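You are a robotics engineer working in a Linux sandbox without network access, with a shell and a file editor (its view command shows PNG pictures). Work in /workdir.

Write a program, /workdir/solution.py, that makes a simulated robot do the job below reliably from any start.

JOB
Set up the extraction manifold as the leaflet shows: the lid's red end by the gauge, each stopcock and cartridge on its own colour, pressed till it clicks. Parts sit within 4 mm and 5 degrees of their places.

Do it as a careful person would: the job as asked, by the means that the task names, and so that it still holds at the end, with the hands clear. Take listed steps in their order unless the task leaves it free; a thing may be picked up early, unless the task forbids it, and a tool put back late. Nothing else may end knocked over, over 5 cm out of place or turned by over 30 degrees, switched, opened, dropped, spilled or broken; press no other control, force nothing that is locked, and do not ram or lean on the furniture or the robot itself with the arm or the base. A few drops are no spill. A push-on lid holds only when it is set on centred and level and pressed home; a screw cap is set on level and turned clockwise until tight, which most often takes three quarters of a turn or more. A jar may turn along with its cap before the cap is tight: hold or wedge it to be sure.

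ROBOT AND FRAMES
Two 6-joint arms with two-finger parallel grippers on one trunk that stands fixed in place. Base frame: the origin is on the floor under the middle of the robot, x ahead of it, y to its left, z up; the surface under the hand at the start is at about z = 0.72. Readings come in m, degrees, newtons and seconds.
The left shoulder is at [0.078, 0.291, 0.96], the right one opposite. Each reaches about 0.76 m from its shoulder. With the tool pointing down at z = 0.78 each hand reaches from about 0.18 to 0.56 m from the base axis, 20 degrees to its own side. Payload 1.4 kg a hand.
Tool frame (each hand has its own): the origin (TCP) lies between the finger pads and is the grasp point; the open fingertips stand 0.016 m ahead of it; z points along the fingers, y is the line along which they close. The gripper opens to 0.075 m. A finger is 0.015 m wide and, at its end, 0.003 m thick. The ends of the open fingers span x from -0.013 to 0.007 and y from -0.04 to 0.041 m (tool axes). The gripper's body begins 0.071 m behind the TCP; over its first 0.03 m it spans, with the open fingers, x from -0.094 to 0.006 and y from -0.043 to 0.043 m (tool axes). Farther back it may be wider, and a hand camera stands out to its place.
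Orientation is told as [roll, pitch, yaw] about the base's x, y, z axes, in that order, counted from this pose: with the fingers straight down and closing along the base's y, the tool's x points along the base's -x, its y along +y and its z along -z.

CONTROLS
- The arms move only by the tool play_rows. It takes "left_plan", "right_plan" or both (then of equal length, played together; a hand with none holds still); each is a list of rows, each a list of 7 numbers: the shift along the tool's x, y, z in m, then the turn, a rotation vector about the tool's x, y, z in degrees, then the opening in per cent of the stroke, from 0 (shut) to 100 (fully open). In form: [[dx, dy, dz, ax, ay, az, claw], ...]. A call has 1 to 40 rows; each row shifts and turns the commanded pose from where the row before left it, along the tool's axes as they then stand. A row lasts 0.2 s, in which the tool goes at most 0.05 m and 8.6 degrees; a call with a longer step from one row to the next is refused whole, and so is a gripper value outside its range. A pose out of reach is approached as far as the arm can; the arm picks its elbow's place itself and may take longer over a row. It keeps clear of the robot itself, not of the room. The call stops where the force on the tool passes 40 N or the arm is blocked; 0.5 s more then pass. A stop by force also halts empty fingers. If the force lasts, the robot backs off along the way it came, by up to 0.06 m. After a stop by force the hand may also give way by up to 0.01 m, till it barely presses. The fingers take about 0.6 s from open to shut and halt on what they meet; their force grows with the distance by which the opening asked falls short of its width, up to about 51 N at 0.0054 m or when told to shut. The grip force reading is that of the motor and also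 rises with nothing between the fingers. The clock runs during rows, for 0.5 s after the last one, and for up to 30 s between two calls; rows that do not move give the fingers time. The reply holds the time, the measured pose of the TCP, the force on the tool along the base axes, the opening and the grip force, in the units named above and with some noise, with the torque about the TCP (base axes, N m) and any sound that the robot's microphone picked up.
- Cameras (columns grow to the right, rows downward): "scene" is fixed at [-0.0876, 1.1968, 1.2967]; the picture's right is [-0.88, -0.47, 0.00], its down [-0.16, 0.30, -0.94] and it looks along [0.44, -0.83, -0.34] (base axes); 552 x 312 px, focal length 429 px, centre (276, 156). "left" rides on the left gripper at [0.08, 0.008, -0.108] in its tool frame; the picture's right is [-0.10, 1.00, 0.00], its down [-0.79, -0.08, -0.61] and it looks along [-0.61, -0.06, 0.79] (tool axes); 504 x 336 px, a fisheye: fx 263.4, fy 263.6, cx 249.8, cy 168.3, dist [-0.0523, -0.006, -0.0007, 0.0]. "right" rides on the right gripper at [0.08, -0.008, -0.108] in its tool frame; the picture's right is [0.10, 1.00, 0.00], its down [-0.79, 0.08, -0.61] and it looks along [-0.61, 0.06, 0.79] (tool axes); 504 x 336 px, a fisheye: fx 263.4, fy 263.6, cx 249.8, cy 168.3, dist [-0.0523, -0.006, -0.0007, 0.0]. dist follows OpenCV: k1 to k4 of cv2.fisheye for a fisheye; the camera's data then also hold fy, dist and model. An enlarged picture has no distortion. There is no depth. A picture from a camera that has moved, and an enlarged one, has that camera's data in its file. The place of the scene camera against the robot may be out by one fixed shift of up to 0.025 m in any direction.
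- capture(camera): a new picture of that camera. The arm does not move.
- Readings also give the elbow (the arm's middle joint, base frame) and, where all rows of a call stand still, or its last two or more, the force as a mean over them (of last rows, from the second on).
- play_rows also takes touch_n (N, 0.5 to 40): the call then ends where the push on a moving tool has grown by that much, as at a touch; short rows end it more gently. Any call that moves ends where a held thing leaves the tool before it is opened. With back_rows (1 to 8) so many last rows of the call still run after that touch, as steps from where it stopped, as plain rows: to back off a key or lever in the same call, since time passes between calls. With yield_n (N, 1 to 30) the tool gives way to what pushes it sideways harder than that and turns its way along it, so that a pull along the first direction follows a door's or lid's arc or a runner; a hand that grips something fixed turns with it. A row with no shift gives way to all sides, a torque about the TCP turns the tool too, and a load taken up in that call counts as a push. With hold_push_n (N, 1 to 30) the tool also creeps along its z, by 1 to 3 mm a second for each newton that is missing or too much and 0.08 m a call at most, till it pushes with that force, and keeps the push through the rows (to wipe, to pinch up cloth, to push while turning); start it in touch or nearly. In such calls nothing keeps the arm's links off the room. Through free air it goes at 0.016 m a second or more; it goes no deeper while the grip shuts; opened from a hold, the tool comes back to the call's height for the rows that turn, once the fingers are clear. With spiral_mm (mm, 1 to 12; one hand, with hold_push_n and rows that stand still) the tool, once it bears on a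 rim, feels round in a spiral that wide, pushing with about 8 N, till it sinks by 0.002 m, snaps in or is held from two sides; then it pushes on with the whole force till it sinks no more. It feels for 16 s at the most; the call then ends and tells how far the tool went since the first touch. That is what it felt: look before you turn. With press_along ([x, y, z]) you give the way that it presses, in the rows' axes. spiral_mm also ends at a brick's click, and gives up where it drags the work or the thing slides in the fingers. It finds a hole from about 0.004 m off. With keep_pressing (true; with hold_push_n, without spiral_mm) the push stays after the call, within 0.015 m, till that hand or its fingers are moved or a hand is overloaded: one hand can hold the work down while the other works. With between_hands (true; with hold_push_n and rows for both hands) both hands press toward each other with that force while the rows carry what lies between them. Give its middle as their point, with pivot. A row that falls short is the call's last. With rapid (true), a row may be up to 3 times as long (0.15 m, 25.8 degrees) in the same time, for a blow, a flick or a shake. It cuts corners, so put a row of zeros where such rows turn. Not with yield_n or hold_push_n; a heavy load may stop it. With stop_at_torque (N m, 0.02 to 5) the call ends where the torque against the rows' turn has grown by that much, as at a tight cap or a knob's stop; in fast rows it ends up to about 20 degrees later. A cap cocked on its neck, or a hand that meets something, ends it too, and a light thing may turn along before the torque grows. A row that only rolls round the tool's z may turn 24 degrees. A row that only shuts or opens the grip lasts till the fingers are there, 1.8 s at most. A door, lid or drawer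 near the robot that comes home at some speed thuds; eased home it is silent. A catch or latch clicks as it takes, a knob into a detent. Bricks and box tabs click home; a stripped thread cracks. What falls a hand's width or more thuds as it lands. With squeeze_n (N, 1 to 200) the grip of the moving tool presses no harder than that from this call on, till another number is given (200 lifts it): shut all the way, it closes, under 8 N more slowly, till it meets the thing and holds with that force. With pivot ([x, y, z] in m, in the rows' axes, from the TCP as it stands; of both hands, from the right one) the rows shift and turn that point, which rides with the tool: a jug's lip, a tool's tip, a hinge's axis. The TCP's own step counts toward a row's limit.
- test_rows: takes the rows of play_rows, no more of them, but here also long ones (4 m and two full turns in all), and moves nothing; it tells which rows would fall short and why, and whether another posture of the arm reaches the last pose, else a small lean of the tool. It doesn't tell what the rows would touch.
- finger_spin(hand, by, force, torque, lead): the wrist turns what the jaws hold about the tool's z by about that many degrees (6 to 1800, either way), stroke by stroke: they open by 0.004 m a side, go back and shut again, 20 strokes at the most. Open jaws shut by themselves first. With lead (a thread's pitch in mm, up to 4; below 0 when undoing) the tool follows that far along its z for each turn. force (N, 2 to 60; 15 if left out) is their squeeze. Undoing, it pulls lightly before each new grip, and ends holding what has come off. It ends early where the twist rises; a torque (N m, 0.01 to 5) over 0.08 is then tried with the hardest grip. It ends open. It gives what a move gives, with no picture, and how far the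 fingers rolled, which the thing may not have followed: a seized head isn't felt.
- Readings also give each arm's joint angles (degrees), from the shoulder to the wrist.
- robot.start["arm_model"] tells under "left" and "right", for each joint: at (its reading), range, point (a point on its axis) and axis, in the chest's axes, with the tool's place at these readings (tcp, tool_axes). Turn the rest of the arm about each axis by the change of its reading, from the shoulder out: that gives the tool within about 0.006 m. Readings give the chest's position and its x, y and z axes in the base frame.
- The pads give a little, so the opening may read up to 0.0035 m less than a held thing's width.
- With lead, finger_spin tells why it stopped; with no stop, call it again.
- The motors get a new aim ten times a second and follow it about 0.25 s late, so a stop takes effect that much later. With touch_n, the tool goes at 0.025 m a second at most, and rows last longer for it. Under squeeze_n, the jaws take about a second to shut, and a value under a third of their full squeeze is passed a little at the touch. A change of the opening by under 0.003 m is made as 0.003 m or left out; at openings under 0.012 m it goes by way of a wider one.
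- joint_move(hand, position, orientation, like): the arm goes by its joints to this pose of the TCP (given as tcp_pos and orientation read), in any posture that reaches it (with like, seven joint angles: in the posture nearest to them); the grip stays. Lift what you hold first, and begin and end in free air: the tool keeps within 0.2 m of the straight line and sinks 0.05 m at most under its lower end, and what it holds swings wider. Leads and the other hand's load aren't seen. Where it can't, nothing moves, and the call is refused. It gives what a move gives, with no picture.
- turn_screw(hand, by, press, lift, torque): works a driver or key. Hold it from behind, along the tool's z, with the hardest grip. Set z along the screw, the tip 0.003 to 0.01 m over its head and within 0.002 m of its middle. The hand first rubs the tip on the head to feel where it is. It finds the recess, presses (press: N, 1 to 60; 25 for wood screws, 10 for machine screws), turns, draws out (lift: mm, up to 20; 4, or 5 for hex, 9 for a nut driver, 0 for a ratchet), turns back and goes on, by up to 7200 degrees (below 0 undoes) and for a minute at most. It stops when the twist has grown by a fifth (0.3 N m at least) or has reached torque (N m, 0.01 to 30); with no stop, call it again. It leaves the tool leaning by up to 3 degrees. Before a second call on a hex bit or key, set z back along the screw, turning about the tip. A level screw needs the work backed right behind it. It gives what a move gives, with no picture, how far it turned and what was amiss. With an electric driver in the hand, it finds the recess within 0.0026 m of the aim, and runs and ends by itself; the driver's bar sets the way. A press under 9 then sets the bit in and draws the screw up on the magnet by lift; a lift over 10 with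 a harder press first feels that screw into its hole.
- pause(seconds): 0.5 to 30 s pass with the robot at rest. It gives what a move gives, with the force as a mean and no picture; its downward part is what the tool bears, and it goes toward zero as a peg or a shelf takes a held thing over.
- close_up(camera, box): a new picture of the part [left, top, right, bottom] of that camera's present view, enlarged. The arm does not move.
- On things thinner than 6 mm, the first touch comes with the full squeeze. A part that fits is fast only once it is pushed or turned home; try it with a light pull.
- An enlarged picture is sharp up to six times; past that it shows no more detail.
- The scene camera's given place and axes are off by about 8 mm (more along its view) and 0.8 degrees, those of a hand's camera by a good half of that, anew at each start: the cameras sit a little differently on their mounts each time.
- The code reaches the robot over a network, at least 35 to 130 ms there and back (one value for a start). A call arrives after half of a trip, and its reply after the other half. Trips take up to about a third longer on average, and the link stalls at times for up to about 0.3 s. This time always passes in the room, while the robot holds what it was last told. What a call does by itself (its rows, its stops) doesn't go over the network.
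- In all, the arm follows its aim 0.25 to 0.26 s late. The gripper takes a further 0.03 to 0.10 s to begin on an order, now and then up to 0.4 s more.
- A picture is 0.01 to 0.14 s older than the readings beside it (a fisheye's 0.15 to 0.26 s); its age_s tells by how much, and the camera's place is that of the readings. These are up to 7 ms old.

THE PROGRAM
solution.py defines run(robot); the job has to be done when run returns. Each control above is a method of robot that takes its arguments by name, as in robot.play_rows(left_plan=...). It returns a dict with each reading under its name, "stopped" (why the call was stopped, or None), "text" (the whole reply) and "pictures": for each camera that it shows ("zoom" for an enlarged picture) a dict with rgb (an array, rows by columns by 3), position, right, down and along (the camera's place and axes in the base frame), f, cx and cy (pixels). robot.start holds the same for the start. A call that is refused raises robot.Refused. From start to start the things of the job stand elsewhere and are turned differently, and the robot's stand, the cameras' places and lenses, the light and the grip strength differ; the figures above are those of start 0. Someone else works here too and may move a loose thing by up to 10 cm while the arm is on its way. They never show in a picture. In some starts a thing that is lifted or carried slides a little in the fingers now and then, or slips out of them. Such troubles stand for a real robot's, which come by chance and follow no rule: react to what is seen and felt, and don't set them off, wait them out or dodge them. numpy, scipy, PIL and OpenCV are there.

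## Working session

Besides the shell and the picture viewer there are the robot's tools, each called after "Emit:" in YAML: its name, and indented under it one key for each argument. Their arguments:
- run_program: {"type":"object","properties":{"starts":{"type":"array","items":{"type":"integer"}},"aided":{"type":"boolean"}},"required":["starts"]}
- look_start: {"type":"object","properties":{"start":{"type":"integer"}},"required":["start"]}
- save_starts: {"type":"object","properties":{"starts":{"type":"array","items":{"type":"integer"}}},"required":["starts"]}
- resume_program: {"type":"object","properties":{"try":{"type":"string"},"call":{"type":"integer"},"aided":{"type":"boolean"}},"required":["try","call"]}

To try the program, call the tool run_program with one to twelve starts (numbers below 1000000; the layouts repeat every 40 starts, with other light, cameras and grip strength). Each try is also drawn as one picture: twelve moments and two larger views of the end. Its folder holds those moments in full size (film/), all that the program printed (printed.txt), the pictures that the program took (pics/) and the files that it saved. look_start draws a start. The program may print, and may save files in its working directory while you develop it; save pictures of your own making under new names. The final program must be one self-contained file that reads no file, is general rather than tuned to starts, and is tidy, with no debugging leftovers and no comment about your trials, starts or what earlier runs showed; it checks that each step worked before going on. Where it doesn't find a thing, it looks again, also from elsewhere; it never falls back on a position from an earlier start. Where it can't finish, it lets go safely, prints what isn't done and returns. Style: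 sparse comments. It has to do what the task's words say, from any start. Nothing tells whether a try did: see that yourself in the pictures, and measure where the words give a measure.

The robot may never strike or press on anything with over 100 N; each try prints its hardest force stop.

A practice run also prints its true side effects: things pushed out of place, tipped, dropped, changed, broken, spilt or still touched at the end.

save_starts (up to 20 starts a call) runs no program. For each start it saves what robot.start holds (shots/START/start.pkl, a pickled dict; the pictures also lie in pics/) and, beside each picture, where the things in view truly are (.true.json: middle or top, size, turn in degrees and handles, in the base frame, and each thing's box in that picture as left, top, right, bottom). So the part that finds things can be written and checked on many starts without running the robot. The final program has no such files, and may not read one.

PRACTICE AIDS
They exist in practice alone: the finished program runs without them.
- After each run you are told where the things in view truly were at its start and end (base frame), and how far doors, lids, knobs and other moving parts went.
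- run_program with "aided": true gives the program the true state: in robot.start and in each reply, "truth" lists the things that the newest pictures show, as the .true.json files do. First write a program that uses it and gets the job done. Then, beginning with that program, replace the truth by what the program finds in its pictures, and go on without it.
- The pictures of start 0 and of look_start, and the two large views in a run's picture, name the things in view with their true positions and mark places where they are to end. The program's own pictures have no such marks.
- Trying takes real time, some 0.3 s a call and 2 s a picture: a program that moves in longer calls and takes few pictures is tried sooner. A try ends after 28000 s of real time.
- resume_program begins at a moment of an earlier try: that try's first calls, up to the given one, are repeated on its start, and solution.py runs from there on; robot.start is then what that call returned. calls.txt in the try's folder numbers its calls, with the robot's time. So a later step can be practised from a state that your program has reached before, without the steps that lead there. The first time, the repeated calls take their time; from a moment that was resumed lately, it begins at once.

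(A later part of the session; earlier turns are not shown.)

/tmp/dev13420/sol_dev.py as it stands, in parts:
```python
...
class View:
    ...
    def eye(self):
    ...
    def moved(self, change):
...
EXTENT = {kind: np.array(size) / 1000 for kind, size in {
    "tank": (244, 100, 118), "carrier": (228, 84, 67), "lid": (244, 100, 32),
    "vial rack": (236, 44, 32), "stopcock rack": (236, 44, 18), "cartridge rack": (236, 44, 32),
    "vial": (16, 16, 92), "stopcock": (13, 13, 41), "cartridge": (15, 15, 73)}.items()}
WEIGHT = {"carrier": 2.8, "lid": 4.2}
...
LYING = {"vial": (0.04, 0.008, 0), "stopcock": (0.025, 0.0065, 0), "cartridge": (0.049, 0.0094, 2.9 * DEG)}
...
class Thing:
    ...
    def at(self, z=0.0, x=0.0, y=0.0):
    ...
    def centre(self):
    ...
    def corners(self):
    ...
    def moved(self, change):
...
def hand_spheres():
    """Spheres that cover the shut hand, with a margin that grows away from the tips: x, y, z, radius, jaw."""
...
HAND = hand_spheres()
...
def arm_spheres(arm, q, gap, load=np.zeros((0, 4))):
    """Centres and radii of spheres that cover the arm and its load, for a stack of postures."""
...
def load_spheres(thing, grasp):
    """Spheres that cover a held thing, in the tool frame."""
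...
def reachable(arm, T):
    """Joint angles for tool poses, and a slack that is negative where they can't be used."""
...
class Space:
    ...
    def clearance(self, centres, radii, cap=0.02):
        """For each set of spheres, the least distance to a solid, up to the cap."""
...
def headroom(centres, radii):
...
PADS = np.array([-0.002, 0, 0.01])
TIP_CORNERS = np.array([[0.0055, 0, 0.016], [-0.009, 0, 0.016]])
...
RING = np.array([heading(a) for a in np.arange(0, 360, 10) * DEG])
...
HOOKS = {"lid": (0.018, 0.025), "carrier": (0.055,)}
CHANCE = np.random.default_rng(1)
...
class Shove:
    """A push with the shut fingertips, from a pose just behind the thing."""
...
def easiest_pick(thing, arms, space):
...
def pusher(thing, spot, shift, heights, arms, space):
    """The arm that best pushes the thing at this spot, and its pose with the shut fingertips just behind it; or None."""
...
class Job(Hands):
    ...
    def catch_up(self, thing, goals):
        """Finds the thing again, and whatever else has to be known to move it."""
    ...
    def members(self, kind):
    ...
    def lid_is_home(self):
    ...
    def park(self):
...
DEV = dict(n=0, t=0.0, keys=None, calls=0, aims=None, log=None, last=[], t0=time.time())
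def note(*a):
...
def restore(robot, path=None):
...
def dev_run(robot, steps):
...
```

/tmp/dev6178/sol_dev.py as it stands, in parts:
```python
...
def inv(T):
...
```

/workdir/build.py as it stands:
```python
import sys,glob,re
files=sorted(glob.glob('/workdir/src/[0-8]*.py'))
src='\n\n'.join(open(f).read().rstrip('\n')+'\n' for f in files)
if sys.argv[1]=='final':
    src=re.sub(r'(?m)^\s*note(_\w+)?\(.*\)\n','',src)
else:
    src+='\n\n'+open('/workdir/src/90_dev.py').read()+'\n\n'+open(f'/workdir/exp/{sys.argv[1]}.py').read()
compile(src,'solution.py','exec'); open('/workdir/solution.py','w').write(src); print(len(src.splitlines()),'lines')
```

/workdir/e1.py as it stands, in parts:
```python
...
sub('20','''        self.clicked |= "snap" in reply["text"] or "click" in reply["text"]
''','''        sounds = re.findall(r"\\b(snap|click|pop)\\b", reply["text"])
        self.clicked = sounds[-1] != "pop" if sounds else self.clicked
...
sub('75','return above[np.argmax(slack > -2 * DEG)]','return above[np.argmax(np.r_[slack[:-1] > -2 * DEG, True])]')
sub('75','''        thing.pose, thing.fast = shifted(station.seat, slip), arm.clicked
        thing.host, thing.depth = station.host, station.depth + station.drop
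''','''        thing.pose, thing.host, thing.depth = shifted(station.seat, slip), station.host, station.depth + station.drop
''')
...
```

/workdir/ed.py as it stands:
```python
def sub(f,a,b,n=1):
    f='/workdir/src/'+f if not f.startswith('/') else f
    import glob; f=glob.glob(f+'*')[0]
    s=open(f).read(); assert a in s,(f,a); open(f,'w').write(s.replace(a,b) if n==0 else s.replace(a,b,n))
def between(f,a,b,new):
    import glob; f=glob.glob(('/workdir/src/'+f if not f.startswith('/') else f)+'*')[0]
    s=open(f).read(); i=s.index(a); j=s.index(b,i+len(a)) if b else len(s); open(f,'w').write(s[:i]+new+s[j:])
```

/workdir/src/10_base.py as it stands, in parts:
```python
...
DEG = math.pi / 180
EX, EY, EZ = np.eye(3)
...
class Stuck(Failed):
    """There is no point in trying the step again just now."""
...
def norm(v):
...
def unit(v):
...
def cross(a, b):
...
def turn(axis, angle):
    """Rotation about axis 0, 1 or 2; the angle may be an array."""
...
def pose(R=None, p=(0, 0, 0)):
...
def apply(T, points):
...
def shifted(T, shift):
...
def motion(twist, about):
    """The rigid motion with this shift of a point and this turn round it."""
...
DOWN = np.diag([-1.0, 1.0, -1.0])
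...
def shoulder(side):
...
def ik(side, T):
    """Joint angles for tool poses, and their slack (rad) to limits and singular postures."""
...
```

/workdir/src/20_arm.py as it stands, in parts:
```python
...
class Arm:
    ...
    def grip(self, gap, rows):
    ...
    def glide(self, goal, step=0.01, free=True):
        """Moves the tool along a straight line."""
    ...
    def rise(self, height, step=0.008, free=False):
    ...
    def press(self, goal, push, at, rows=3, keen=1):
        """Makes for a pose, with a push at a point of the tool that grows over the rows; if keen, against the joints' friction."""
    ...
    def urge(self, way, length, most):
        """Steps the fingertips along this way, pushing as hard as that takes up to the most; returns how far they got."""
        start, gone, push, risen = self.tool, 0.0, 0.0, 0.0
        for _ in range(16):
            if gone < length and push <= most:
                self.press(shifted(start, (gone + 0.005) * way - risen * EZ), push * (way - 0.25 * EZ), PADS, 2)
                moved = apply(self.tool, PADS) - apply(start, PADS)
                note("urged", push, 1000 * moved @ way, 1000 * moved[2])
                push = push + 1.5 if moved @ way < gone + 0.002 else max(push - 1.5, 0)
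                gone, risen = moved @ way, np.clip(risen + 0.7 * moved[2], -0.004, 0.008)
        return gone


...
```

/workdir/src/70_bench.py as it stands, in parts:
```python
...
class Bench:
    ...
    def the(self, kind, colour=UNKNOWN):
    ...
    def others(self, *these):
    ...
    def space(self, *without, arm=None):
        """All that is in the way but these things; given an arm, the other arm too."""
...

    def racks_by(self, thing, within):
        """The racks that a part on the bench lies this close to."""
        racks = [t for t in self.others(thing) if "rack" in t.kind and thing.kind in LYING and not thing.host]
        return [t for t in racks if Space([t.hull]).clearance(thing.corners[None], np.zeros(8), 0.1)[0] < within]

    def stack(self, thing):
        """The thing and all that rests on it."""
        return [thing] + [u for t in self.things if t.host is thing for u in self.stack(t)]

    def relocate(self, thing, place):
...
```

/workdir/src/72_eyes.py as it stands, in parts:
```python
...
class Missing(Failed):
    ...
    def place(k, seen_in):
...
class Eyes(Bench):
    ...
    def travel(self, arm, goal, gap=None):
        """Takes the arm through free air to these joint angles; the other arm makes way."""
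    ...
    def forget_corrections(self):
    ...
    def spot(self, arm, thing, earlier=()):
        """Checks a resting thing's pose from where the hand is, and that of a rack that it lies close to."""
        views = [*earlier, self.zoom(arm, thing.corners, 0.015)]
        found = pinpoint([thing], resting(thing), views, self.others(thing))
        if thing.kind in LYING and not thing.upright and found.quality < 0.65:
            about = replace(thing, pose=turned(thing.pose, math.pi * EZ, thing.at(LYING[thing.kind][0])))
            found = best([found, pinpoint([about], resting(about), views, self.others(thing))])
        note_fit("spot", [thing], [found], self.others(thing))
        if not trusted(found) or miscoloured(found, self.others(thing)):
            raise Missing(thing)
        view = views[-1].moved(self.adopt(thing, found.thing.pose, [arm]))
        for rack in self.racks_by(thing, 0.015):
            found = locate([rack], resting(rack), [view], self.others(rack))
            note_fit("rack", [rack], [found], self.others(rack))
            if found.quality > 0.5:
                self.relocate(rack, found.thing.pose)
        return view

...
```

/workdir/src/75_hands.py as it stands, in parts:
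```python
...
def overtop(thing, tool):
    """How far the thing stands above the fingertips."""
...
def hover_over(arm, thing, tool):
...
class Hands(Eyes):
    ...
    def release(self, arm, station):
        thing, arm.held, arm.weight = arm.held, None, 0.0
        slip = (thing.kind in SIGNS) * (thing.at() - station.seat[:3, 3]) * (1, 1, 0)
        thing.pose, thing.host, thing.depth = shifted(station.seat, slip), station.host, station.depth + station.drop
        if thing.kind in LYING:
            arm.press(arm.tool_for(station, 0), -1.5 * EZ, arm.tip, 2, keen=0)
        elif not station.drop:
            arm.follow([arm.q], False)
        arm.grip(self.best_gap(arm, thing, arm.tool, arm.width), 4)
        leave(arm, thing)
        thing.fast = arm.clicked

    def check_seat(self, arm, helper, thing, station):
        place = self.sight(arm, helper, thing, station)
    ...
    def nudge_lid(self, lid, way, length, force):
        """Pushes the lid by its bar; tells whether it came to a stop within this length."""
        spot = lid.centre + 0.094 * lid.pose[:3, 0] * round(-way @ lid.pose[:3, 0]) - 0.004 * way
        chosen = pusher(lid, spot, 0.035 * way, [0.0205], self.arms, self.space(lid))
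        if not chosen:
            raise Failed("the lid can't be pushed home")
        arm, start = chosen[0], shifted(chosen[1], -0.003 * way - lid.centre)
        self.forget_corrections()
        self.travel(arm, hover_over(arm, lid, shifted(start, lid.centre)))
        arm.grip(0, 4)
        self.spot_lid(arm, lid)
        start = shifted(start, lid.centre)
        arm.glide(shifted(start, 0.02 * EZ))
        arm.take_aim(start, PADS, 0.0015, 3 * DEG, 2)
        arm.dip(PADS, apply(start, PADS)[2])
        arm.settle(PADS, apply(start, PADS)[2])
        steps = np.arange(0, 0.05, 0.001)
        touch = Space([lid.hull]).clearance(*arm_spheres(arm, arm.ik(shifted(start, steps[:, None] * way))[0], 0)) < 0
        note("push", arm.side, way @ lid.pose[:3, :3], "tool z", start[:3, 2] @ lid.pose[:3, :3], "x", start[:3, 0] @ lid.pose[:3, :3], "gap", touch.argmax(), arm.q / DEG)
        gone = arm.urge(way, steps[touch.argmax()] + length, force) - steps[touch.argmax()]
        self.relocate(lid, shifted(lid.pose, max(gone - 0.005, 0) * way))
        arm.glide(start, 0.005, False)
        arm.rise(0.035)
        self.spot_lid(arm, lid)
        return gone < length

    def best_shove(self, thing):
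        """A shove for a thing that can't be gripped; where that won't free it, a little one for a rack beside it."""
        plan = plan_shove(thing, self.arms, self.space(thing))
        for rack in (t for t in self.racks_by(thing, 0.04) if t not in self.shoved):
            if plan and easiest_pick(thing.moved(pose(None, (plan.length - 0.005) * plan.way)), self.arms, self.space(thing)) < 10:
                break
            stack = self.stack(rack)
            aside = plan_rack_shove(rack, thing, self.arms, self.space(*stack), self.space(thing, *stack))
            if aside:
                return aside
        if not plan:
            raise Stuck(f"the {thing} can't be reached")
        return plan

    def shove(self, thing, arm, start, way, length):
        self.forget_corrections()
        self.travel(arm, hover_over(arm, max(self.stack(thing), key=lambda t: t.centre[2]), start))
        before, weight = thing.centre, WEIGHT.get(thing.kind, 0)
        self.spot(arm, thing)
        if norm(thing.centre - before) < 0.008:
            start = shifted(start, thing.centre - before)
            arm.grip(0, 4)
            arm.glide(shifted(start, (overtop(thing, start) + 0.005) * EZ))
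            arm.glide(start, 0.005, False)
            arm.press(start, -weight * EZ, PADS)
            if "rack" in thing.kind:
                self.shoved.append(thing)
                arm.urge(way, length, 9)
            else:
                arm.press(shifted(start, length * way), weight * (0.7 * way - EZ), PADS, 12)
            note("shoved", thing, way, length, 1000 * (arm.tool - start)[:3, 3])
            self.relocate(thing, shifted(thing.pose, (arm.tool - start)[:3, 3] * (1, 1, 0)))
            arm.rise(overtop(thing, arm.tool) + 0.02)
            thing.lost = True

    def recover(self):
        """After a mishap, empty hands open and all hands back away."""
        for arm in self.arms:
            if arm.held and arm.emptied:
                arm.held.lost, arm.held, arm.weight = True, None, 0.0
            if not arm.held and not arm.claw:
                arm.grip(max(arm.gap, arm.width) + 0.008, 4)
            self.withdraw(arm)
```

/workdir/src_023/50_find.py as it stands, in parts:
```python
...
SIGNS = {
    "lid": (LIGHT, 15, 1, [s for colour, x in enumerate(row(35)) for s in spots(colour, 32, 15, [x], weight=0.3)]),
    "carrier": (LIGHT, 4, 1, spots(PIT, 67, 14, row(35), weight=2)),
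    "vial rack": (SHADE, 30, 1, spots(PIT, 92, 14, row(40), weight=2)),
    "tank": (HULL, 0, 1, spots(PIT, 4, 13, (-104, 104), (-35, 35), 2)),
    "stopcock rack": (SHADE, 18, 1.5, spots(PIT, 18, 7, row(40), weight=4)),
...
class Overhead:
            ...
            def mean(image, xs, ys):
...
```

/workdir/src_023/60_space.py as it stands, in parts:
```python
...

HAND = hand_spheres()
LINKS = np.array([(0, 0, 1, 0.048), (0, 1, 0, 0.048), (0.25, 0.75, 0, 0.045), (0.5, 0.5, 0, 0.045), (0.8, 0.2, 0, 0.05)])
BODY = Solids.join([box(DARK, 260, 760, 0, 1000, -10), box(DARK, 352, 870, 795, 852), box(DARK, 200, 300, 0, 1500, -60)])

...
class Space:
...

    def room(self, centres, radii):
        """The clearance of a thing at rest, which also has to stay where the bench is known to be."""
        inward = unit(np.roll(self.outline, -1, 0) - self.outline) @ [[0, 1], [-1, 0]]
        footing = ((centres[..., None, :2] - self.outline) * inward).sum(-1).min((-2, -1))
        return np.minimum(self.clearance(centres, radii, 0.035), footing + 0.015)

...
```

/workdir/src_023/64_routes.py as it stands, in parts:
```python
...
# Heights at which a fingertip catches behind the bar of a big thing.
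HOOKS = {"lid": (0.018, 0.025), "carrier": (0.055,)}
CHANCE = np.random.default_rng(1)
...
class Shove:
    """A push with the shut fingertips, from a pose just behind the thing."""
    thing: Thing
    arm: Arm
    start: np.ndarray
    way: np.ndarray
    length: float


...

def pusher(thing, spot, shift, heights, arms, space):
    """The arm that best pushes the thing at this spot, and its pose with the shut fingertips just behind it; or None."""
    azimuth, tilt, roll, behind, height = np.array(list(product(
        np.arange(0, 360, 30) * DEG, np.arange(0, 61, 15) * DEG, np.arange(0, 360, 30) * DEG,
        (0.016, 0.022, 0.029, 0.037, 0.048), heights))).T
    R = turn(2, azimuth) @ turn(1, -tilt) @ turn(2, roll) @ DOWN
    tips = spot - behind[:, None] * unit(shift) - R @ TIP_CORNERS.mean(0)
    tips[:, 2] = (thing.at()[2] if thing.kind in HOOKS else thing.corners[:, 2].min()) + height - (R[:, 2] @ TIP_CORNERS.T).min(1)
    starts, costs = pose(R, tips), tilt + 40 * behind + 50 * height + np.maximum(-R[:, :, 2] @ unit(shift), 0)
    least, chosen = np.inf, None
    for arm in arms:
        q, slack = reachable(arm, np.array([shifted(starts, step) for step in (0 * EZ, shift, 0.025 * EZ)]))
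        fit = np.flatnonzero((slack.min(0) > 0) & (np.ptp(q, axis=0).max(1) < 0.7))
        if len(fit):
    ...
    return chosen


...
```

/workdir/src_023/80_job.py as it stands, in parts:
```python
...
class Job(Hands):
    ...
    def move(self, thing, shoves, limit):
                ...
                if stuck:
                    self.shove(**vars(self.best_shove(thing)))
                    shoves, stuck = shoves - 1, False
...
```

```bash
cd /workdir && cat > e2.py <<'EOF'
from ed import *
sub('20','r"\\b(snap|click|pop)\\b"','"snap|click|pop"')
sub('20','for _ in range(16):\n            if gone < length','for _ in range(22):\n            if gone < length')
sub('75','''        thing.pose, thing.host, thing.depth = shifted(station.seat, slip), station.host, station.depth + station.drop
''','''        thing.pose, thing.fast = shifted(station.seat, slip), arm.clicked
        thing.host, thing.depth = station.host, station.depth + station.drop
''')
sub('75','        thing.fast = arm.clicked\n\n','        thing.fast &= arm.clicked\n\n')
sub('60','''    def room(self, centres, radii):''','''    def room(self, centres, radii, overhang=0.015):''')
sub('60','footing + 0.015)','footing + overhang)')
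sub('60','HAND = hand_spheres()\n','HAND = hand_spheres()\nTIPS = (HAND[:, 2] > -0.01).sum()\n')
sub('64','"lid": (0.018, 0.025)','"lid": (0.018, 0.025, 0.028)')
sub('64','''    """A push with the shut fingertips, from a pose just behind the thing."""
    thing: Thing''','''    """A push with the shut fingertips, from a pose just behind the thing, and what a pick would cost after it."""
    cost: float
    thing: Thing''')
between('64','def pusher(',None,'''def pusher(stack, spot, shift, heights, arms, space):
    """The arm that best pushes a stack of things at this spot, and its pose with the shut fingertips just behind it; or None."""
    thing, own, way = stack[0], Space([t.hull for t in stack]), unit(shift)
    azimuth, tilt, roll, behind, height = np.array(list(product(
        np.arange(0, 360, 30) * DEG, np.arange(0, 61, 15) * DEG, np.arange(0, 360, 30) * DEG,
        (0.016, 0.022, 0.029, 0.037, 0.047), heights))).T
    R = turn(2, azimuth) @ turn(1, -tilt) @ turn(2, roll) @ DOWN
    places = spot - behind[:, None] * way - R @ TIP_CORNERS.mean(0)
    places[:, 2] = (thing.at()[2] if thing.kind in HOOKS else thing.corners[:, 2].min()) + height - (R[:, 2] @ TIP_CORNERS.T).min(1)
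    starts, costs = pose(R, places), tilt + 40 * behind + 50 * height + np.maximum(-R[:, :, 2] @ way, 0)
    least, chosen = np.inf, None
    for arm in arms:
        q, slack = reachable(arm, np.array([shifted(starts, step) for step in (0 * EZ, shift, 0.025 * EZ)]))
        fit = np.flatnonzero((slack.min(0) > 0) & (np.ptp(q, axis=0).max(1) < 0.9))
        if len(fit):
            (first, radii), (last, _) = (arm_spheres(arm, postures[fit], 0) for postures in q[:2])
            clear = np.min([space.clearance(first, radii), space.clearance(last, radii), headroom(first, radii) + 0.004], 0)
            tips, rest = own.clearance(first[:, :TIPS], radii[:TIPS]), own.clearance(first[:, TIPS:], radii[TIPS:])
            cost = costs[fit] + 2 * np.exp(-clear / 0.003) + 2 * np.exp(-slack.min(0)[fit] / (6 * DEG))
            cost[(clear < 0) | (tips < 0.002) | (tips > 0.013) | (rest < tips + 0.001)] = np.inf
            if cost.min() < least:
                least, chosen = cost.min(), (arm, starts[fit[cost.argmin()]])
    return chosen


def run_up(thing, arm, start, way):
    """How far the shut fingers go this way before they touch the thing."""
    steps = np.arange(0, 0.05, 0.001)
    touch = Space([thing.hull]).clearance(*arm_spheres(arm, arm.ik(shifted(start, steps[:, None] * way))[0], 0)) < 0
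    return steps[touch.argmax()]


def pushed(thing, spot, shift):
    """The thing after it has been pushed so far at this spot."""
    gyration = EXTENT[thing.kind][0] / 3.6
    moment = cross(spot - thing.centre, unit(shift))[2] / gyration
    gone = shift / (1 + moment ** 2)
    return thing.moved(motion(np.r_[gone, 0, 0, norm(gone) * moment / gyration], thing.centre))


def plan_shove(thing, arms, space):
    """The shove that brings the thing to more room or within reach, if there is one."""
    big = thing.kind in HOOKS
    spots = thing.centre + np.outer((0, -0.085, 0.085) if big else 0, thing.pose[:3, 0])
    pushes = [(spot, way) for spot in spots for way in RING if not big or abs(way @ thing.pose[:3, 1]) > 0.85]
    lengths, spheres = np.arange(5) * (0.02 if big else 0.015), load_spheres(thing, np.eye(4))
    after = np.array([[pushed(thing, spot, length * way) for length in lengths] for spot, way in pushes])
    covers = np.array([apply(t.pose, spheres[:, :3]) for t in after.flat])
    room = space.room(covers, spheres[:, 3], 0.07 if big else 0.015).reshape(after.shape)
    away = np.reshape([min(norm(t.centre - shoulder(arm.side)) for arm in arms) for t in after.flat], after.shape)
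    worth = (0.5 * room if big else 6 * room - 5 * np.maximum(away - 0.55, 0)) - abs(away - 0.45) + 0.01 * CHANCE.random(room.shape)
    worth[np.minimum.accumulate(room, 1) < np.minimum(room[:, :1], 0.012 if big else 0.003) - 0.001] = -np.inf
    picks = np.full(after.shape, np.inf)
    for i, k in np.argwhere(np.isfinite(worth[:, 1:])) + (0, 1):
        picks[i, k] = easiest_pick(after[i, k], arms, space)
    worth += 0.03 * np.maximum(8 - picks, 0)
    better = worth > worth[:, :1] + 0.012
    for i, k in np.argwhere(better)[np.argsort(-worth[better])]:
        spot, way = pushes[i]
        chosen = pusher([thing], spot, (lengths[k] + 0.004) * way, HOOKS.get(thing.kind, [0.002]), arms, space)
        if chosen:
            return Shove(picks[i, k], thing, *chosen, way, lengths[k])
    return None


def plan_clearing(stack, part, arms, space, rest):
    """Likewise for a rack or the tank that hems a part in; the rest is the space without that stack and the part."""
    thing, choices = stack[0], []
    spheres, heights = load_spheres(thing, inv(thing.pose)), (0.02, 0.035) if thing.kind == "tank" else [0.008]
    for local in EX, -EX, EY, -EY:
        way = thing.pose[:3, :3] @ local
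        room = space.room(spheres[:, :3] + np.outer((0, 0.015, 0.03), way)[:, None], spheres[:, 3], 0.04)
        cost = easiest_pick(part, arms, Space([rest.solids] + [t.moved(pose(None, 0.025 * way)).hull for t in stack]))
        if cost < 8 and room.min() > min(room[0], 0) - 0.001:
            chosen = pusher(stack, apply(thing.pose, local * (0.008 - EXTENT[thing.kind] / 2)), 0.035 * way, heights, arms, space)
            choices += [Shove(cost, thing, *chosen, way, 0.025)] if chosen else []
    return min(choices, key=lambda choice: choice.cost, default=None)
''')
sub('75','chosen = pusher(lid, spot','chosen = pusher([lid], spot')
between('75','        steps = np.arange(0, 0.05, 0.001)\n','        self.relocate(lid, shifted(lid.pose, max(gone','''        gap = run_up(lid, arm, start, way)
        note("push", arm.side, way @ lid.pose[:3, :3], "tool z", start[:3, 2] @ lid.pose[:3, :3], "x", start[:3, 0] @ lid.pose[:3, :3], "gap", gap, arm.q / DEG)
        gone = arm.urge(way, gap + length, force) - gap
''')
between('75','    def best_shove(','    def recover(','''    def best_shove(self, thing):
        """A shove for a thing that can't be gripped; where that won't free it, a little one for what hems it in."""
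        plan = plan_shove(thing, self.arms, self.space(thing))
        if not plan or plan.cost > 7 or thing in self.shoved:
            for stack in (self.stack(t) for t in self.hemming(thing, 0.04) if t not in self.shoved):
                aside = plan_clearing(stack, thing, self.arms, self.space(*stack), self.space(thing, *stack))
                if aside:
                    return aside
        if not plan:
            raise Stuck(f"the {thing} can't be reached")
        return plan

    def shove(self, plan):
        thing, arm, start, way = plan.thing, plan.arm, plan.start, plan.way
        before, weight = thing.centre, WEIGHT.get(thing.kind, 0)
        self.forget_corrections()
        if thing.kind == "tank":
            arm.grip(0, 4)
            self.travel(arm, arm.ik(shifted(start, 0.025 * EZ))[0])
        else:
            self.travel(arm, hover_over(arm, max(self.stack(thing), key=lambda t: t.centre[2]), start))
            self.spot(arm, thing)
            if norm(thing.centre - before) > 0.008:
                return
            start = shifted(start, thing.centre - before)
            arm.grip(0, 4)
            arm.glide(shifted(start, (overtop(thing, start) + 0.005) * EZ))
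        self.shoved.append(thing)
        arm.glide(start, 0.005, False)
        arm.press(start, -weight * EZ, PADS)
        gap = run_up(thing, arm, start, way)
        if thing.kind in LYING or weight:
            arm.press(shifted(start, (gap + plan.length) * way), weight * (0.7 * way - EZ), PADS, 12)
        else:
            arm.urge(way, gap + plan.length, 15 if thing.kind == "tank" else 9)
        note("shoved", thing, way, plan.length, gap, 1000 * (arm.tool - start)[:3, 3], plan.cost)
        self.relocate(thing, shifted(thing.pose, max((arm.tool - start)[:3, 3] @ way - gap, 0) * way))
        thing.lost = True
        arm.rise(min(overtop(thing, arm.tool), 0.03) + 0.02)

''')
sub('80','self.shove(**vars(self.best_shove(thing)))','self.shove(self.best_shove(thing))')
between('70','    def racks_by(','    def stack(','''    def hemming(self, thing, within):
        """The racks, and the tank, that a part on the bench lies this close to."""
        fixtures = [t for t in self.others(thing) if t.kind in SIGNS and t.kind not in WEIGHT and thing.kind in LYING and not thing.host]
        return [t for t in fixtures if Space([t.hull]).clearance(thing.corners[None], np.zeros(8), 0.1)[0] < within]

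''')
sub('72','for rack in self.racks_by(thing, 0.015):','for rack in (t for t in self.hemming(thing, 0.015) if t.kind != "tank"):')
EOF
PYTHONPATH=/workdir python3 e2.py && python3 build.py final && grep -n "SIGNS =" -A8 src/50_find.py | cut -c1-170; cat > t117.py <<'EOF'
from dev import *
def say(p):
    return p and f"{p.thing} {p.arm.side} cost {p.cost:.1f} way {p.way[:2]} len {p.length} at {1000*apply(inv(p.thing.pose),apply(p.start,PADS))} tilt {np.arccos(-p.start[2,2])/DEG:.0f} q {p.arm.ik(p.start)[0]/DEG} runup {run_up(p.thing,p.arm,p.start,p.way)}"
for d in '024_start28','024_start69':
    J=restore(None,glob.glob(f'runs/{d}/cp_*.pkl')[0]); lid=J.the('lid'); t0=time.time()
    print(say(J.best_shove(lid)),f"{time.time()-t0:.0f}s")
J=restore(None,glob.glob('runs/023_start21/cp_95*.pkl')[0]); t=J.the('stopcock',1); t0=time.time()
print(say(J.best_shove(t)),f"{time.time()-t0:.0f}s")
EOF
python3 t117.py
```

```text
2927 lines
13:SIGNS = {
14-    "lid": (LIGHT, 15, 1, [s for colour, x in enumerate(row(35)) for s in spots(colour, 32, 15, [x], weight=0.3)]),
15-    "carrier": (LIGHT, 4, 1, spots(PIT, 67, 14, row(35), weight=2)),
16-    "vial rack": (SHADE, 30, 1, spots(PIT, 92, 14, row(40), weight=2)),
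17-    "tank": (HULL, 0, 1, spots(PIT, 4, 13, (-104, 104), (-35, 35), 2)),
18-    "stopcock rack": (SHADE, 18, 1.5, spots(PIT, 18, 7, row(40), weight=4)),
19-    "cartridge rack": (SHADE, 25, 1, spots(PIT, 30, 13, row(40), weight=2) + spots(BRIGHT, 56, 8, row(40), weight=0.8)
20-                       + spots(BRIGHT, 56, 8, row(40)[1:] - 20, weight=-0.6)),
21-}
lid right cost 3.1 way [-0.98  0.17] len 0.08 at [-92.51 -31.11  34.25] tilt 60 q [ 1.52 87.37 35.23 -1.41 91.31 60.76] runup 0.01 1s
lid right cost 2.4 way [-0.87 -0.5 ] len 0.08 at [-69.   -27.56  34.25] tilt 60 q [ 11.77  82.73  44.54  -4.94  74.16 -69.14] runup 0.011 1s
tank left cost 3.7 way [-0.06  1.  ] len 0.025 at [ -1.77 -66.69  28.7 ] tilt 30 q [ 44.71  57.32  83.03  48.75 118.21 -73.26] runup 0.008 35s
```

```bash
cd /workdir && sed -n 28,90p mock.py; (python3 t51.py 0 6 > m1.txt 2>&1 & python3 t51.py 8 3 > m2.txt 2>&1; wait); cut -c1-700 m1.txt m2.txt
```

```text
                s.gap[a.side]=p[-1][6]*.00075 or a.width; n=len(p)
        s.t+=.2*n+.6; s.calls+=1; return s.reply()
def job_for(s,quiet=True):
    B=bench(s); J=Job.__new__(Job); J.__dict__.update(B.__dict__)
    for a,q in zip(J.arms,(SURVEY[-1],SURVEY[0])): a.motor=q.copy(); a.aim=q.copy(); a.aim_pose=fk(a.side,q); a.gap=.075; a.adrift=False
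    R=J.robot=Robot(J)
    for a in J.arms: a.robot=R
    class V:
        def __init__(v,arm): v.arm=arm; v.pose=np.eye(4)
        def moved(v,c): return v
    def zoom(arm,*a): R.pics+=1; return V(arm)
    J.zoom=zoom
    M.fit_all=lambda groups,priors,views,*a,**k: [Fit(replace(g[0]),np.eye(4),[np.ones(100)],views) for g in groups]; M.best_roll=lambda t,*a:t
    M.note_lid=M.note_fit=M.note_checkpoint=M.note_nudge=lambda *a:None
    M.note_reply=lambda r,p:M.DEV.update(t=r['time_s'])
    def search(thing,holes=()): thing.lost=False; M.note('SEARCH')
    J.search=search
    def press(arm,goal,push,at,rows=3,keen=1):
        if push[2]<-13: R.text='snap'
        return PRESS(arm,goal,0*push,at,rows,keen)
    J.shoved=[]; M.miscoloured=lambda *a:False
    M.Arm.press=press
    M.Arm.urge=lambda arm,way,length,most: URGE(arm,way,0.006,most)*0
    if quiet: M.note=lambda *a:None
    return J
PRESS=Arm.press; URGE=Arm.urge
if __name__=='__main__':
    J=job_for(int(sys.argv[1]),False)
    [J.place(J.members(k)[3:4] or J.members(k)) for k in STEPS]; print(J.robot.pics,J.robot.calls,time.process_time())
0 t1043 pics161 cpu48  |c l1t20 |v l0t-0 |v l0t15 |v l0t15 |v l0t30 |v l0t30 |v l0t30 |l r6t50 l1t20 |rs l16t105 r4t-50 |os r10t-180 r5t-50 l0t30 |ys r6t70 l1t15 |gs l1t30 |bs r6t70 l1t30 |ps r13t-180 l8t-60 l2t45 |rc l2t-50 |oc r9t80 SEAT5 |yc l2t-30 |gc r6t70 SEAT6 |bc l3t-42 |pc l5t-42 home True
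6 t1102 pics172 cpu47  |c l4t-10 |v l0t30 |v l0t30 |v l0t30 |v l0t30 |v l0t15 |v l0t30 |l r7t40 l1t40 |rs l10t90 l2t45 |os l6t70 l1t30 |ys r10t-180 l5t70 l1t30 |gs r4t30 l0t30 |bs r4t15 l0t30 |ps r6t80 l0t30 |rc? |oc r7t-60 |yc l3t-50 |gc r6t70 SEAT6 |bc r8t80 SEAT6 |pc r9t-75 l1t62 |rc r6t-42 home True
8 t1074 pics157 cpu47  |c l10t40 SEAT6 |v l0t45 |v r0t45 |v r0t30 |v r0t45 |v r0t45 |v l0t30 |l? |l? |l? SHOVE(lid)60 r8t30 r2t40 |rs r10t90 r1t45 |os r7t90 r2t45 |ys r2t45 |gs? |bs r9t-180 l4t62 |ps r6t70 l2t30 |gs? |gs? SHOVE(green stopcock)30 r8t80 r4t55 |rc r3t-30 |oc r3t-42 |yc r4t-60 |gc r4t70 |bc r9t90 SEAT6 |pc r6t70 home True
3 t1030 pics164 cpu47  |c l2t30 |v l0t30 |v l0t30 |v l0t30 |v l0t30 |v l0t30 |v l0t15 |l r6t50 l1t-0 |rs l5t70 l0t30 |os r7t-180 l1t62 |ys l6t-60 l0t30 |gs r9t-60 l1t62 |bs l5t80 l0t30 |ps r5t70 l0t-0 |rc l6t-60 |oc l2t-42 |yc l1t-50 |gc r8t80 SEAT8 |bc r6t-42 l1t-42 |pc l1t-42 home True
```

```bash
cd /workdir && cat > exp/h.py <<'EOF'
def run(robot):
    def steps(job):
        DEV['limit'] = 520
        job.place(job.members("lid"))
        print("LID at", round(DEV['t']))
        DEV['limit'] = 700
        tank = job.the("tank")
        stack = job.stack(tank)
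        for local in EY, EX, -EY, -EX:
            way = tank.pose[:3, :3] @ local
            chosen = pusher(stack, apply(tank.pose, local * (0.008 - EXTENT["tank"] / 2)), 0.035 * way, (0.02, 0.035), job.arms, job.space(*stack))
            if chosen:
                before = tank.centre
                job.shove(Shove(0, tank, *chosen, way, 0.025))
                job.catch_up(job.the("lid"), [])
                print("tank", local, 1000 * (tank.centre - before), job.lid_is_home())
                break
        job.park()
    dev_run(robot, steps)
EOF
python3 build.py h
```

```text
3136 lines
```

Emit:
run_program:
  starts: [188,189,228,229,62,61]

```text
start 188: the program ran to its end; ended at 291 s after 154 calls; force stops 0; side effects: none; picture: runs/027_start188/film.png
truly, at the start (base frame, m): vacuum tank middle [0.551, 0.129, 0.779], turned -5.0 degrees; vial carrier middle [0.628, 0.408, 0.753], turned 68.0 degrees; collection vial middle [0.504, 0.483, 0.773], turned -93.0 degrees; collection vial middle [0.501, 0.443, 0.773], turned -93.0 degrees; collection vial middle [0.499, 0.403, 0.773], turned -93.0 degrees; collection vial middle [0.497, 0.363, 0.773], turned -93.0 degrees; collection vial middle [0.494, 0.324, 0.773], turned -93.0 degrees; collection vial middle [0.492, 0.284, 0.773], turned -93.0 degrees; manifold lid middle [0.755, -0.158, 0.736], turned 92.0 degrees; red stopcock middle [0.506, -0.25, 0.728], turned 21.0 degrees; orange stopcock middle [0.369, 0.034, 0.726], turned -97.0 degrees; yellow stopcock middle [0.35, -0.248, 0.728], turned -140.0 degrees; green stopcock middle [0.354, -0.168, 0.728], turned 89.0 degrees; blue stopcock middle [0.465, -0.119, 0.728], turned 81.0 degrees; purple stopcock middle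 [0.415, -0.235, 0.749], turned -90.0 degrees; red cartridge middle [0.561, -0.021, 0.763], turned -105.0 degrees
truly, at the end (base frame, m): vacuum tank middle [0.552, 0.152, 0.779], turned -5.0 degrees; vial carrier middle [0.628, 0.408, 0.753], turned 68.0 degrees; collection vial middle [0.504, 0.483, 0.773], turned -93.0 degrees; collection vial middle [0.501, 0.443, 0.773], turned -93.0 degrees; collection vial middle [0.499, 0.403, 0.773], turned -93.0 degrees; collection vial middle [0.497, 0.363, 0.773], turned -93.0 degrees; collection vial middle [0.494, 0.324, 0.773], turned -93.0 degrees; collection vial middle [0.492, 0.284, 0.773], turned -93.0 degrees; manifold lid middle [0.564, 0.162, 0.846], turned -5.0 degrees; red stopcock middle [0.506, -0.25, 0.728], turned 21.0 degrees; orange stopcock middle [0.369, 0.034, 0.726], turned -97.0 degrees; yellow stopcock middle [0.35, -0.248, 0.728], turned -140.0 degrees; green stopcock middle [0.354, -0.168, 0.728], turned 89.0 degrees; blue stopcock middle [0.465, -0.119, 0.728], turned 81.0 degrees; purple stopcock middle [0.415, -0.235, 0.749], turned -90.0 degrees; red cartridge middle [0.561, -0.021, 0.763], turned -105.0 degrees
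LID at 227
tank [0. 1. 0.] [ 0.27 19.45  0.  ] True

start 189: the program ran to its end; ended at 277 s after 151 calls; force stops 0; side effects: none; picture: runs/027_start189/film.png
truly, at the start (base frame, m): vacuum tank middle [0.45, 0.155, 0.779], turned -180.0 degrees; vial carrier middle [0.512, 0.397, 0.753], turned 95.0 degrees; collection vial middle [0.411, 0.503, 0.773], turned -87.0 degrees; collection vial middle [0.413, 0.464, 0.773], turned -87.0 degrees; collection vial middle [0.415, 0.424, 0.773], turned -87.0 degrees; collection vial middle [0.417, 0.384, 0.773], turned -87.0 degrees; collection vial middle [0.419, 0.344, 0.773], turned -87.0 degrees; collection vial middle [0.421, 0.304, 0.773], turned -87.0 degrees; manifold lid middle [0.738, -0.08, 0.736], turned 90.0 degrees; red stopcock middle [0.285, -0.239, 0.726], turned 171.0 degrees; orange stopcock middle [0.468, 0.032, 0.728], turned 86.0 degrees; yellow stopcock middle [0.354, -0.32, 0.728], turned -23.0 degrees; green stopcock middle [0.309, -0.141, 0.728], turned -28.0 degrees; blue stopcock middle [0.307, -0.026, 0.728], turned 54.0 degrees; purple stopcock middle [0.317, -0.251, 0.726], turned -118.0 degrees; red cartridge middle [0.415, -0.117, 0.729], turned -96.0 degrees
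truly, at the end (base frame, m): vacuum tank middle [0.45, 0.13, 0.779], turned 179.0 degrees; vial carrier middle [0.512, 0.397, 0.753], turned 95.0 degrees; collection vial middle [0.411, 0.503, 0.773], turned -87.0 degrees; collection vial middle [0.413, 0.464, 0.773], turned -87.0 degrees; collection vial middle [0.415, 0.424, 0.773], turned -87.0 degrees; collection vial middle [0.417, 0.384, 0.773], turned -87.0 degrees; collection vial middle [0.419, 0.344, 0.773], turned -87.0 degrees; collection vial middle [0.421, 0.304, 0.773], turned -87.0 degrees; manifold lid middle [0.441, 0.118, 0.846], turned 179.0 degrees; red stopcock middle [0.285, -0.239, 0.726], turned 171.0 degrees; orange stopcock middle [0.468, 0.032, 0.728], turned 86.0 degrees; yellow stopcock middle [0.354, -0.32, 0.728], turned -23.0 degrees; green stopcock middle [0.309, -0.141, 0.728], turned -28.0 degrees; blue stopcock middle [0.307, -0.026, 0.728], turned 54.0 degrees; purple stopcock middle [0.317, -0.251, 0.726], turned -118.0 degrees; red cartridge middle [0.415, -0.117, 0.729], turned -96.0 degrees
LID at 222
tank [0. 1. 0.] [  0.26 -27.99   0.  ] True

start 228: the program ran to its end; ended at 332 s after 177 calls; force stops 0; side effects: none; picture: runs/027_start228/film.png
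truly, at the start (base frame, m): vacuum tank middle [0.551, 0.13, 0.779], turned -5.0 degrees; vial carrier middle [0.628, 0.408, 0.753], turned 68.0 degrees; collection vial middle [0.503, 0.483, 0.773], turned -93.0 degrees; collection vial middle [0.501, 0.444, 0.773], turned -93.0 degrees; collection vial middle [0.499, 0.404, 0.773], turned -93.0 degrees; collection vial middle [0.496, 0.364, 0.773], turned -93.0 degrees; collection vial middle [0.494, 0.324, 0.773], turned -93.0 degrees; collection vial middle [0.492, 0.284, 0.773], turned -93.0 degrees; manifold lid middle [0.755, -0.158, 0.736], turned 92.0 degrees; red stopcock middle [0.506, -0.25, 0.728], turned 21.0 degrees; orange stopcock middle [0.369, 0.034, 0.726], turned -97.0 degrees; yellow stopcock middle [0.35, -0.248, 0.728], turned -140.0 degrees; green stopcock middle [0.354, -0.168, 0.728], turned 89.0 degrees; blue stopcock middle [0.465, -0.119, 0.728], turned 81.0 degrees; purple stopcock middle [0.415, -0.235, 0.749], turned -90.0 degrees; red cartridge middle [0.561, -0.021, 0.763], turned -105.0 degrees
truly, at the end (base frame, m): vacuum tank middle [0.552, 0.165, 0.779], turned -5.0 degrees; vial carrier middle [0.628, 0.408, 0.753], turned 68.0 degrees; collection vial middle [0.503, 0.483, 0.773], turned -93.0 degrees; collection vial middle [0.501, 0.444, 0.773], turned -93.0 degrees; collection vial middle [0.499, 0.404, 0.773], turned -93.0 degrees; collection vial middle [0.496, 0.364, 0.773], turned -93.0 degrees; collection vial middle [0.494, 0.324, 0.773], turned -93.0 degrees; collection vial middle [0.492, 0.284, 0.773], turned -93.0 degrees; manifold lid middle [0.564, 0.175, 0.846], turned -5.0 degrees; red stopcock middle [0.506, -0.25, 0.728], turned 21.0 degrees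; orange stopcock middle [0.369, 0.034, 0.726], turned -97.0 degrees; yellow stopcock middle [0.35, -0.248, 0.728], turned -140.0 degrees; green stopcock middle [0.354, -0.168, 0.728], turned 89.0 degrees; blue stopcock middle [0.465, -0.119, 0.728], turned 81.0 degrees; purple stopcock middle [0.415, -0.235, 0.749], turned -90.0 degrees; red cartridge middle [0.561, -0.021, 0.763], turned -105.0 degrees
LID at 269
tank [0. 1. 0.] [ 2.12 31.68  0.  ] True

start 229: the program ran to its end; ended at 275 s after 150 calls; force stops 0; side effects: none; picture: runs/027_start229/film.png
truly, at the start (base frame, m): vacuum tank middle [0.45, 0.155, 0.779], turned -180.0 degrees; vial carrier middle [0.512, 0.397, 0.753], turned 95.0 degrees; collection vial middle [0.411, 0.503, 0.773], turned -87.0 degrees; collection vial middle [0.413, 0.464, 0.773], turned -87.0 degrees; collection vial middle [0.415, 0.424, 0.773], turned -87.0 degrees; collection vial middle [0.417, 0.384, 0.773], turned -87.0 degrees; collection vial middle [0.419, 0.344, 0.773], turned -87.0 degrees; collection vial middle [0.421, 0.304, 0.773], turned -87.0 degrees; manifold lid middle [0.738, -0.08, 0.736], turned 90.0 degrees; red stopcock middle [0.285, -0.239, 0.726], turned 171.0 degrees; orange stopcock middle [0.468, 0.032, 0.728], turned 86.0 degrees; yellow stopcock middle [0.354, -0.32, 0.728], turned -23.0 degrees; green stopcock middle [0.309, -0.141, 0.728], turned -28.0 degrees; blue stopcock middle [0.307, -0.026, 0.728], turned 54.0 degrees; purple stopcock middle [0.317, -0.251, 0.726], turned -118.0 degrees; red cartridge middle [0.415, -0.117, 0.729], turned -96.0 degrees
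truly, at the end (base frame, m): vacuum tank middle [0.45, 0.133, 0.779], turned -179.0 degrees; vial carrier middle [0.512, 0.397, 0.753], turned 95.0 degrees; collection vial middle [0.411, 0.503, 0.773], turned -87.0 degrees; collection vial middle [0.413, 0.464, 0.773], turned -87.0 degrees; collection vial middle [0.415, 0.424, 0.773], turned -87.0 degrees; collection vial middle [0.417, 0.384, 0.773], turned -87.0 degrees; collection vial middle [0.419, 0.344, 0.773], turned -87.0 degrees; collection vial middle [0.421, 0.304, 0.773], turned -87.0 degrees; manifold lid middle [0.441, 0.121, 0.846], turned -179.0 degrees; red stopcock middle [0.285, -0.239, 0.726], turned 171.0 degrees; orange stopcock middle [0.468, 0.032, 0.728], turned 86.0 degrees; yellow stopcock middle [0.354, -0.32, 0.728], turned -23.0 degrees; green stopcock middle [0.309, -0.141, 0.728], turned -28.0 degrees; blue stopcock middle [0.307, -0.026, 0.728], turned 54.0 degrees; purple stopcock middle [0.317, -0.251, 0.726], turned -118.0 degrees; red cartridge middle [0.415, -0.117, 0.729], turned -96.0 degrees
LID at 221
tank [0. 1. 0.] [  1.78 -22.97   0.  ] True

start 62: the program ran to its end; ended at 236 s after 127 calls; force stops 0; side effects: none; picture: runs/027_start62/film.png
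truly, at the start (base frame, m): vacuum tank middle [0.479, 0.302, 0.779], turned 1.0 degrees; vial carrier middle [0.52, 0.624, 0.753], turned 84.0 degrees; collection vial middle [0.387, 0.727, 0.773], turned -110.0 degrees; collection vial middle [0.373, 0.689, 0.773], turned -110.0 degrees; collection vial middle [0.36, 0.651, 0.773], turned -110.0 degrees; collection vial middle [0.346, 0.614, 0.773], turned -110.0 degrees; collection vial middle [0.333, 0.576, 0.773], turned -110.0 degrees; collection vial middle [0.319, 0.539, 0.773], turned -110.0 degrees; manifold lid middle [0.634, 0.031, 0.736], turned -100.0 degrees; red stopcock middle [0.304, 0.046, 0.726], turned -68.0 degrees; orange stopcock middle [0.312, 0.264, 0.728], turned 9.0 degrees; yellow stopcock middle [0.329, -0.069, 0.728], turned 81.0 degrees; green stopcock middle [0.292, 0.108, 0.728], turned -139.0 degrees; blue stopcock middle [0.365, 0.135, 0.749], turned -90.0 degrees; purple stopcock middle [0.314, -0.02, 0.726], turned -170.0 degrees; red cartridge middle [0.5, 0.099, 0.729], turned 89.0 degrees
truly, at the end (base frame, m): vacuum tank middle [0.478, 0.322, 0.779], turned 1.0 degrees; vial carrier middle [0.52, 0.624, 0.753], turned 84.0 degrees; collection vial middle [0.387, 0.727, 0.773], turned -110.0 degrees; collection vial middle [0.373, 0.689, 0.773], turned -110.0 degrees; collection vial middle [0.36, 0.651, 0.773], turned -110.0 degrees; collection vial middle [0.346, 0.614, 0.773], turned -110.0 degrees; collection vial middle [0.333, 0.576, 0.773], turned -110.0 degrees; collection vial middle [0.319, 0.539, 0.773], turned -110.0 degrees; manifold lid middle [0.489, 0.333, 0.846], turned 1.0 degrees; red stopcock middle [0.304, 0.046, 0.726], turned -68.0 degrees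; orange stopcock middle [0.312, 0.264, 0.728], turned 9.0 degrees; yellow stopcock middle [0.329, -0.069, 0.728], turned 81.0 degrees; green stopcock middle [0.292, 0.108, 0.728], turned -139.0 degrees; blue stopcock middle [0.365, 0.135, 0.749], turned -90.0 degrees; purple stopcock middle [0.314, -0.02, 0.726], turned -170.0 degrees; red cartridge middle [0.5, 0.099, 0.729], turned 89.0 degrees
LID at 171
tank [0. 1. 0.] [ 0.1  19.87  0.  ] True

start 61: the program ran to its end; ended at 261 s after 141 calls; force stops 0; side effects: none; picture: runs/027_start61/film.png
truly, at the start (base frame, m): vacuum tank middle [0.422, 0.147, 0.779], turned 1.0 degrees; vial carrier middle [0.545, 0.526, 0.753], turned -69.0 degrees; collection vial middle [0.414, 0.506, 0.773], turned -87.0 degrees; collection vial middle [0.416, 0.466, 0.773], turned -87.0 degrees; collection vial middle [0.418, 0.426, 0.773], turned -87.0 degrees; collection vial middle [0.42, 0.386, 0.773], turned -87.0 degrees; collection vial middle [0.422, 0.346, 0.773], turned -87.0 degrees; collection vial middle [0.424, 0.306, 0.773], turned -87.0 degrees; manifold lid middle [0.66, -0.129, 0.736], turned -74.0 degrees; red stopcock middle [0.421, -0.177, 0.728], turned 97.0 degrees; orange stopcock middle [0.368, 0.044, 0.728], turned 147.0 degrees; yellow stopcock middle [0.402, -0.23, 0.726], turned 164.0 degrees; green stopcock middle [0.282, -0.08, 0.728], turned -106.0 degrees; blue stopcock middle [0.54, 0.045, 0.728], turned 63.0 degrees; purple stopcock middle [0.303, -0.218, 0.726], turned -43.0 degrees; red cartridge middle [0.504, -0.125, 0.728], turned 0.0 degrees
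truly, at the end (base frame, m): vacuum tank middle [0.422, 0.148, 0.779], turned 1.0 degrees; vial carrier middle [0.545, 0.526, 0.753], turned -69.0 degrees; collection vial middle [0.414, 0.506, 0.773], turned -87.0 degrees; collection vial middle [0.416, 0.466, 0.773], turned -87.0 degrees; collection vial middle [0.418, 0.426, 0.773], turned -87.0 degrees; collection vial middle [0.42, 0.386, 0.773], turned -87.0 degrees; collection vial middle [0.422, 0.346, 0.773], turned -87.0 degrees; collection vial middle [0.424, 0.306, 0.773], turned -87.0 degrees; manifold lid middle [0.432, 0.16, 0.846], turned 1.0 degrees; red stopcock middle [0.421, -0.177, 0.728], turned 97.0 degrees; orange stopcock middle [0.368, 0.044, 0.728], turned 147.0 degrees; yellow stopcock middle [0.402, -0.23, 0.726], turned 164.0 degrees; green stopcock middle [0.282, -0.08, 0.728], turned -106.0 degrees; blue stopcock middle [0.54, 0.045, 0.728], turned 63.0 degrees; purple stopcock middle [0.303, -0.218, 0.726], turned -43.0 degrees; red cartridge middle [0.504, -0.125, 0.728], turned 0.0 degrees
LID at 198
tank [0. 1. 0.] [1.19 1.68 0.  ] True
```

```bash
cd /workdir && grep -A40 "CHECKPOINT lid" runs/027_start61/log.txt | cut -c1-150 | head -40; grep -h "shoved\|TROUBLE\|SAYS\|leave" runs/027_start*/log.txt | cut -c1-150
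```

```text
[198] CHECKPOINT lid call 109 cpu 29 wall 361
[202] travel left 9 [ 25. -22. 112.  75.  90.   0.]
[204] arrived [ 0.25 -0.79  0.06  0.62  0.26  0.61]
[204] travel right 14 [40.37 48.76 97.26 -8.52 75.81 46.27]
[208] arrived [-0.2   0.06  0.23  0.11 -0.04 -0.24]
[213] urged 0 3.019 0.4671
[214] urged 0 5.535 0.1431
[215] urged 0 8.121 -0.326
[216] urged 0 10.07 0.2522
[217] urged 1.5 12.03 0.3745
[218] urged 3 12.58 0.02289
[220] urged 4.5 12.73 -0.4547
[221] urged 6 13.16 -0.2873
[222] urged 7.5 13.51 -0.04948
[223] urged 9 14.09 0.1343
[224] urged 10.5 14.48 0.2571
[226] urged 12 14.92 0.3853
[227] urged 13.5 16.08 -0.311
[228] urged 15 16.72 0.005944
[228] shoved tank [-0.06  1.   -0.  ] 0.025 0.006 [-2.12 16.21  0.87] 0
[230] watch left -0.5439
[230] travel right 14 [ 25. -22. 112.  75.  90.   0.]
[234] arrived [-0.1  -0.07 -0.15 -0.14  0.23 -0.42]
[234] travel left 21 [ -5.62  38.82  74.43  74.31  68.31 105.2 ]
[239] arrived [-0.01  0.29 -0.27 -0.83 -0.04 -0.  ]
[239] watch left -0.3863
[239] travel left 11 [-6.95 31.9  86.33 73.51 70.04 39.64]
[243] arrived [ 0.02  0.03  0.33  0.44 -0.08 -0.04]
[243] watch left -0.262
[243] travel left 8 [ 24.86  28.68  82.38  70.72  94.04 105.15]
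[246] arrived [ 0.09 -0.03 -0.03  0.27 -0.27 -0.27]
[246] fit12 search lid q0.67 0.65/409 0.68/326 0.70/461 [ 1.64 -8.64 -0.94] [ 0.02 -0.15  0.08]
[248] watch left -0.3151
[248] travel left 24 [  7.01  25.16  73.03  80.31  70.26 -77.27]
[254] arrived [ 0.06 -0.11  0.3  -0.22 -0.11  0.26]
[254] fit13 lid lid q0.65 [ 0.43  0.19 -1.27] [-1.06 -0.27 -0.15]
[254] LEVEL [ 0.5  -0.13 -1.27] [-1.07 -0.2  -0.15]
[254] travel left 14 [  0. -22. 112.  75.  90.   0.]
[259] arrived [-0.15 -0.32  0.21  0.06 -0.2  -0.22]
[259] travel right 6 [  0. -22. 112.  75.  90.   0.]
[93] shoved lid [-0.94 -0.34  0.  ] 0.08 0.013 [-93.41 -34.2   -6.08] 3.094
[142] leave 0 -0.05 -0.1 -0.3 -2
[178] leave 0 -0.05 -0.1 -0.3 -2
[260] shoved tank [0.09 1.   0.  ] 0.025 0.008 [-2.1  32.98 -2.48] 0
[80] shoved lid [-0.94 -0.34  0.  ] 0.08 0.008 [-85.68 -29.04  -2.41] 2.448
[138] leave 0 -0.05 -0.1 -0.3 -2
[176] leave 0 -0.05 -0.1 -0.3 -2
[255] shoved tank [ 0. -1.  0.] 0.025 0.005 [  2.07 -34.65   1.32] 0
[83] SAYS stopped in row 14 (right hand): the arm was blocked (hand on something outside); the commanded pose is now the measured one
[90] shoved lid [-0.94 -0.34  0.  ] 0.08 0.008 [-86.25 -30.46  -3.1 ] 3.037
[130] SAYS stopped in row 9 (right hand): the held thing left the tool; the commanded pose is now the measured one
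[130] TROUBLE the lid left the fingers [ 0.71 -0.18  0.82]
[179] leave 0 -0.05 -0.1 -0.3 -2
[214] leave 0 -0.05 -0.1 -0.3 -2
[303] shoved tank [ 0.09  1.   -0.  ] 0.025 0.008 [-1.21 43.11 -3.25] 0
[80] shoved lid [-0.94 -0.34  0.  ] 0.08 0.008 [-85.   -29.38  -2.84] 2.448
[136] leave 0 -0.05 -0.1 -0.3 -2
[173] leave 0 -0.05 -0.1 -0.3 -2
[252] shoved tank [ 0.01 -1.   -0.  ] 0.025 0.005 [ -1.95 -29.87  -3.57] 0
[76] shoved lid [-0.64 -0.77  0.  ] 0.08 0.009 [-60.16 -72.85  -4.94] 2.031
[143] leave 0 -0.05 -0.1 -0.3 -2
[228] shoved tank [-0.06  1.   -0.  ] 0.025 0.006 [-2.12 16.21  0.87] 0
[126] leave 0 -0.05 -0.1 -0.3 -2
[208] shoved tank [-0.02  1.   -0.  ] 0.025 0.004 [ 2.14 27.97  2.95] 0
```

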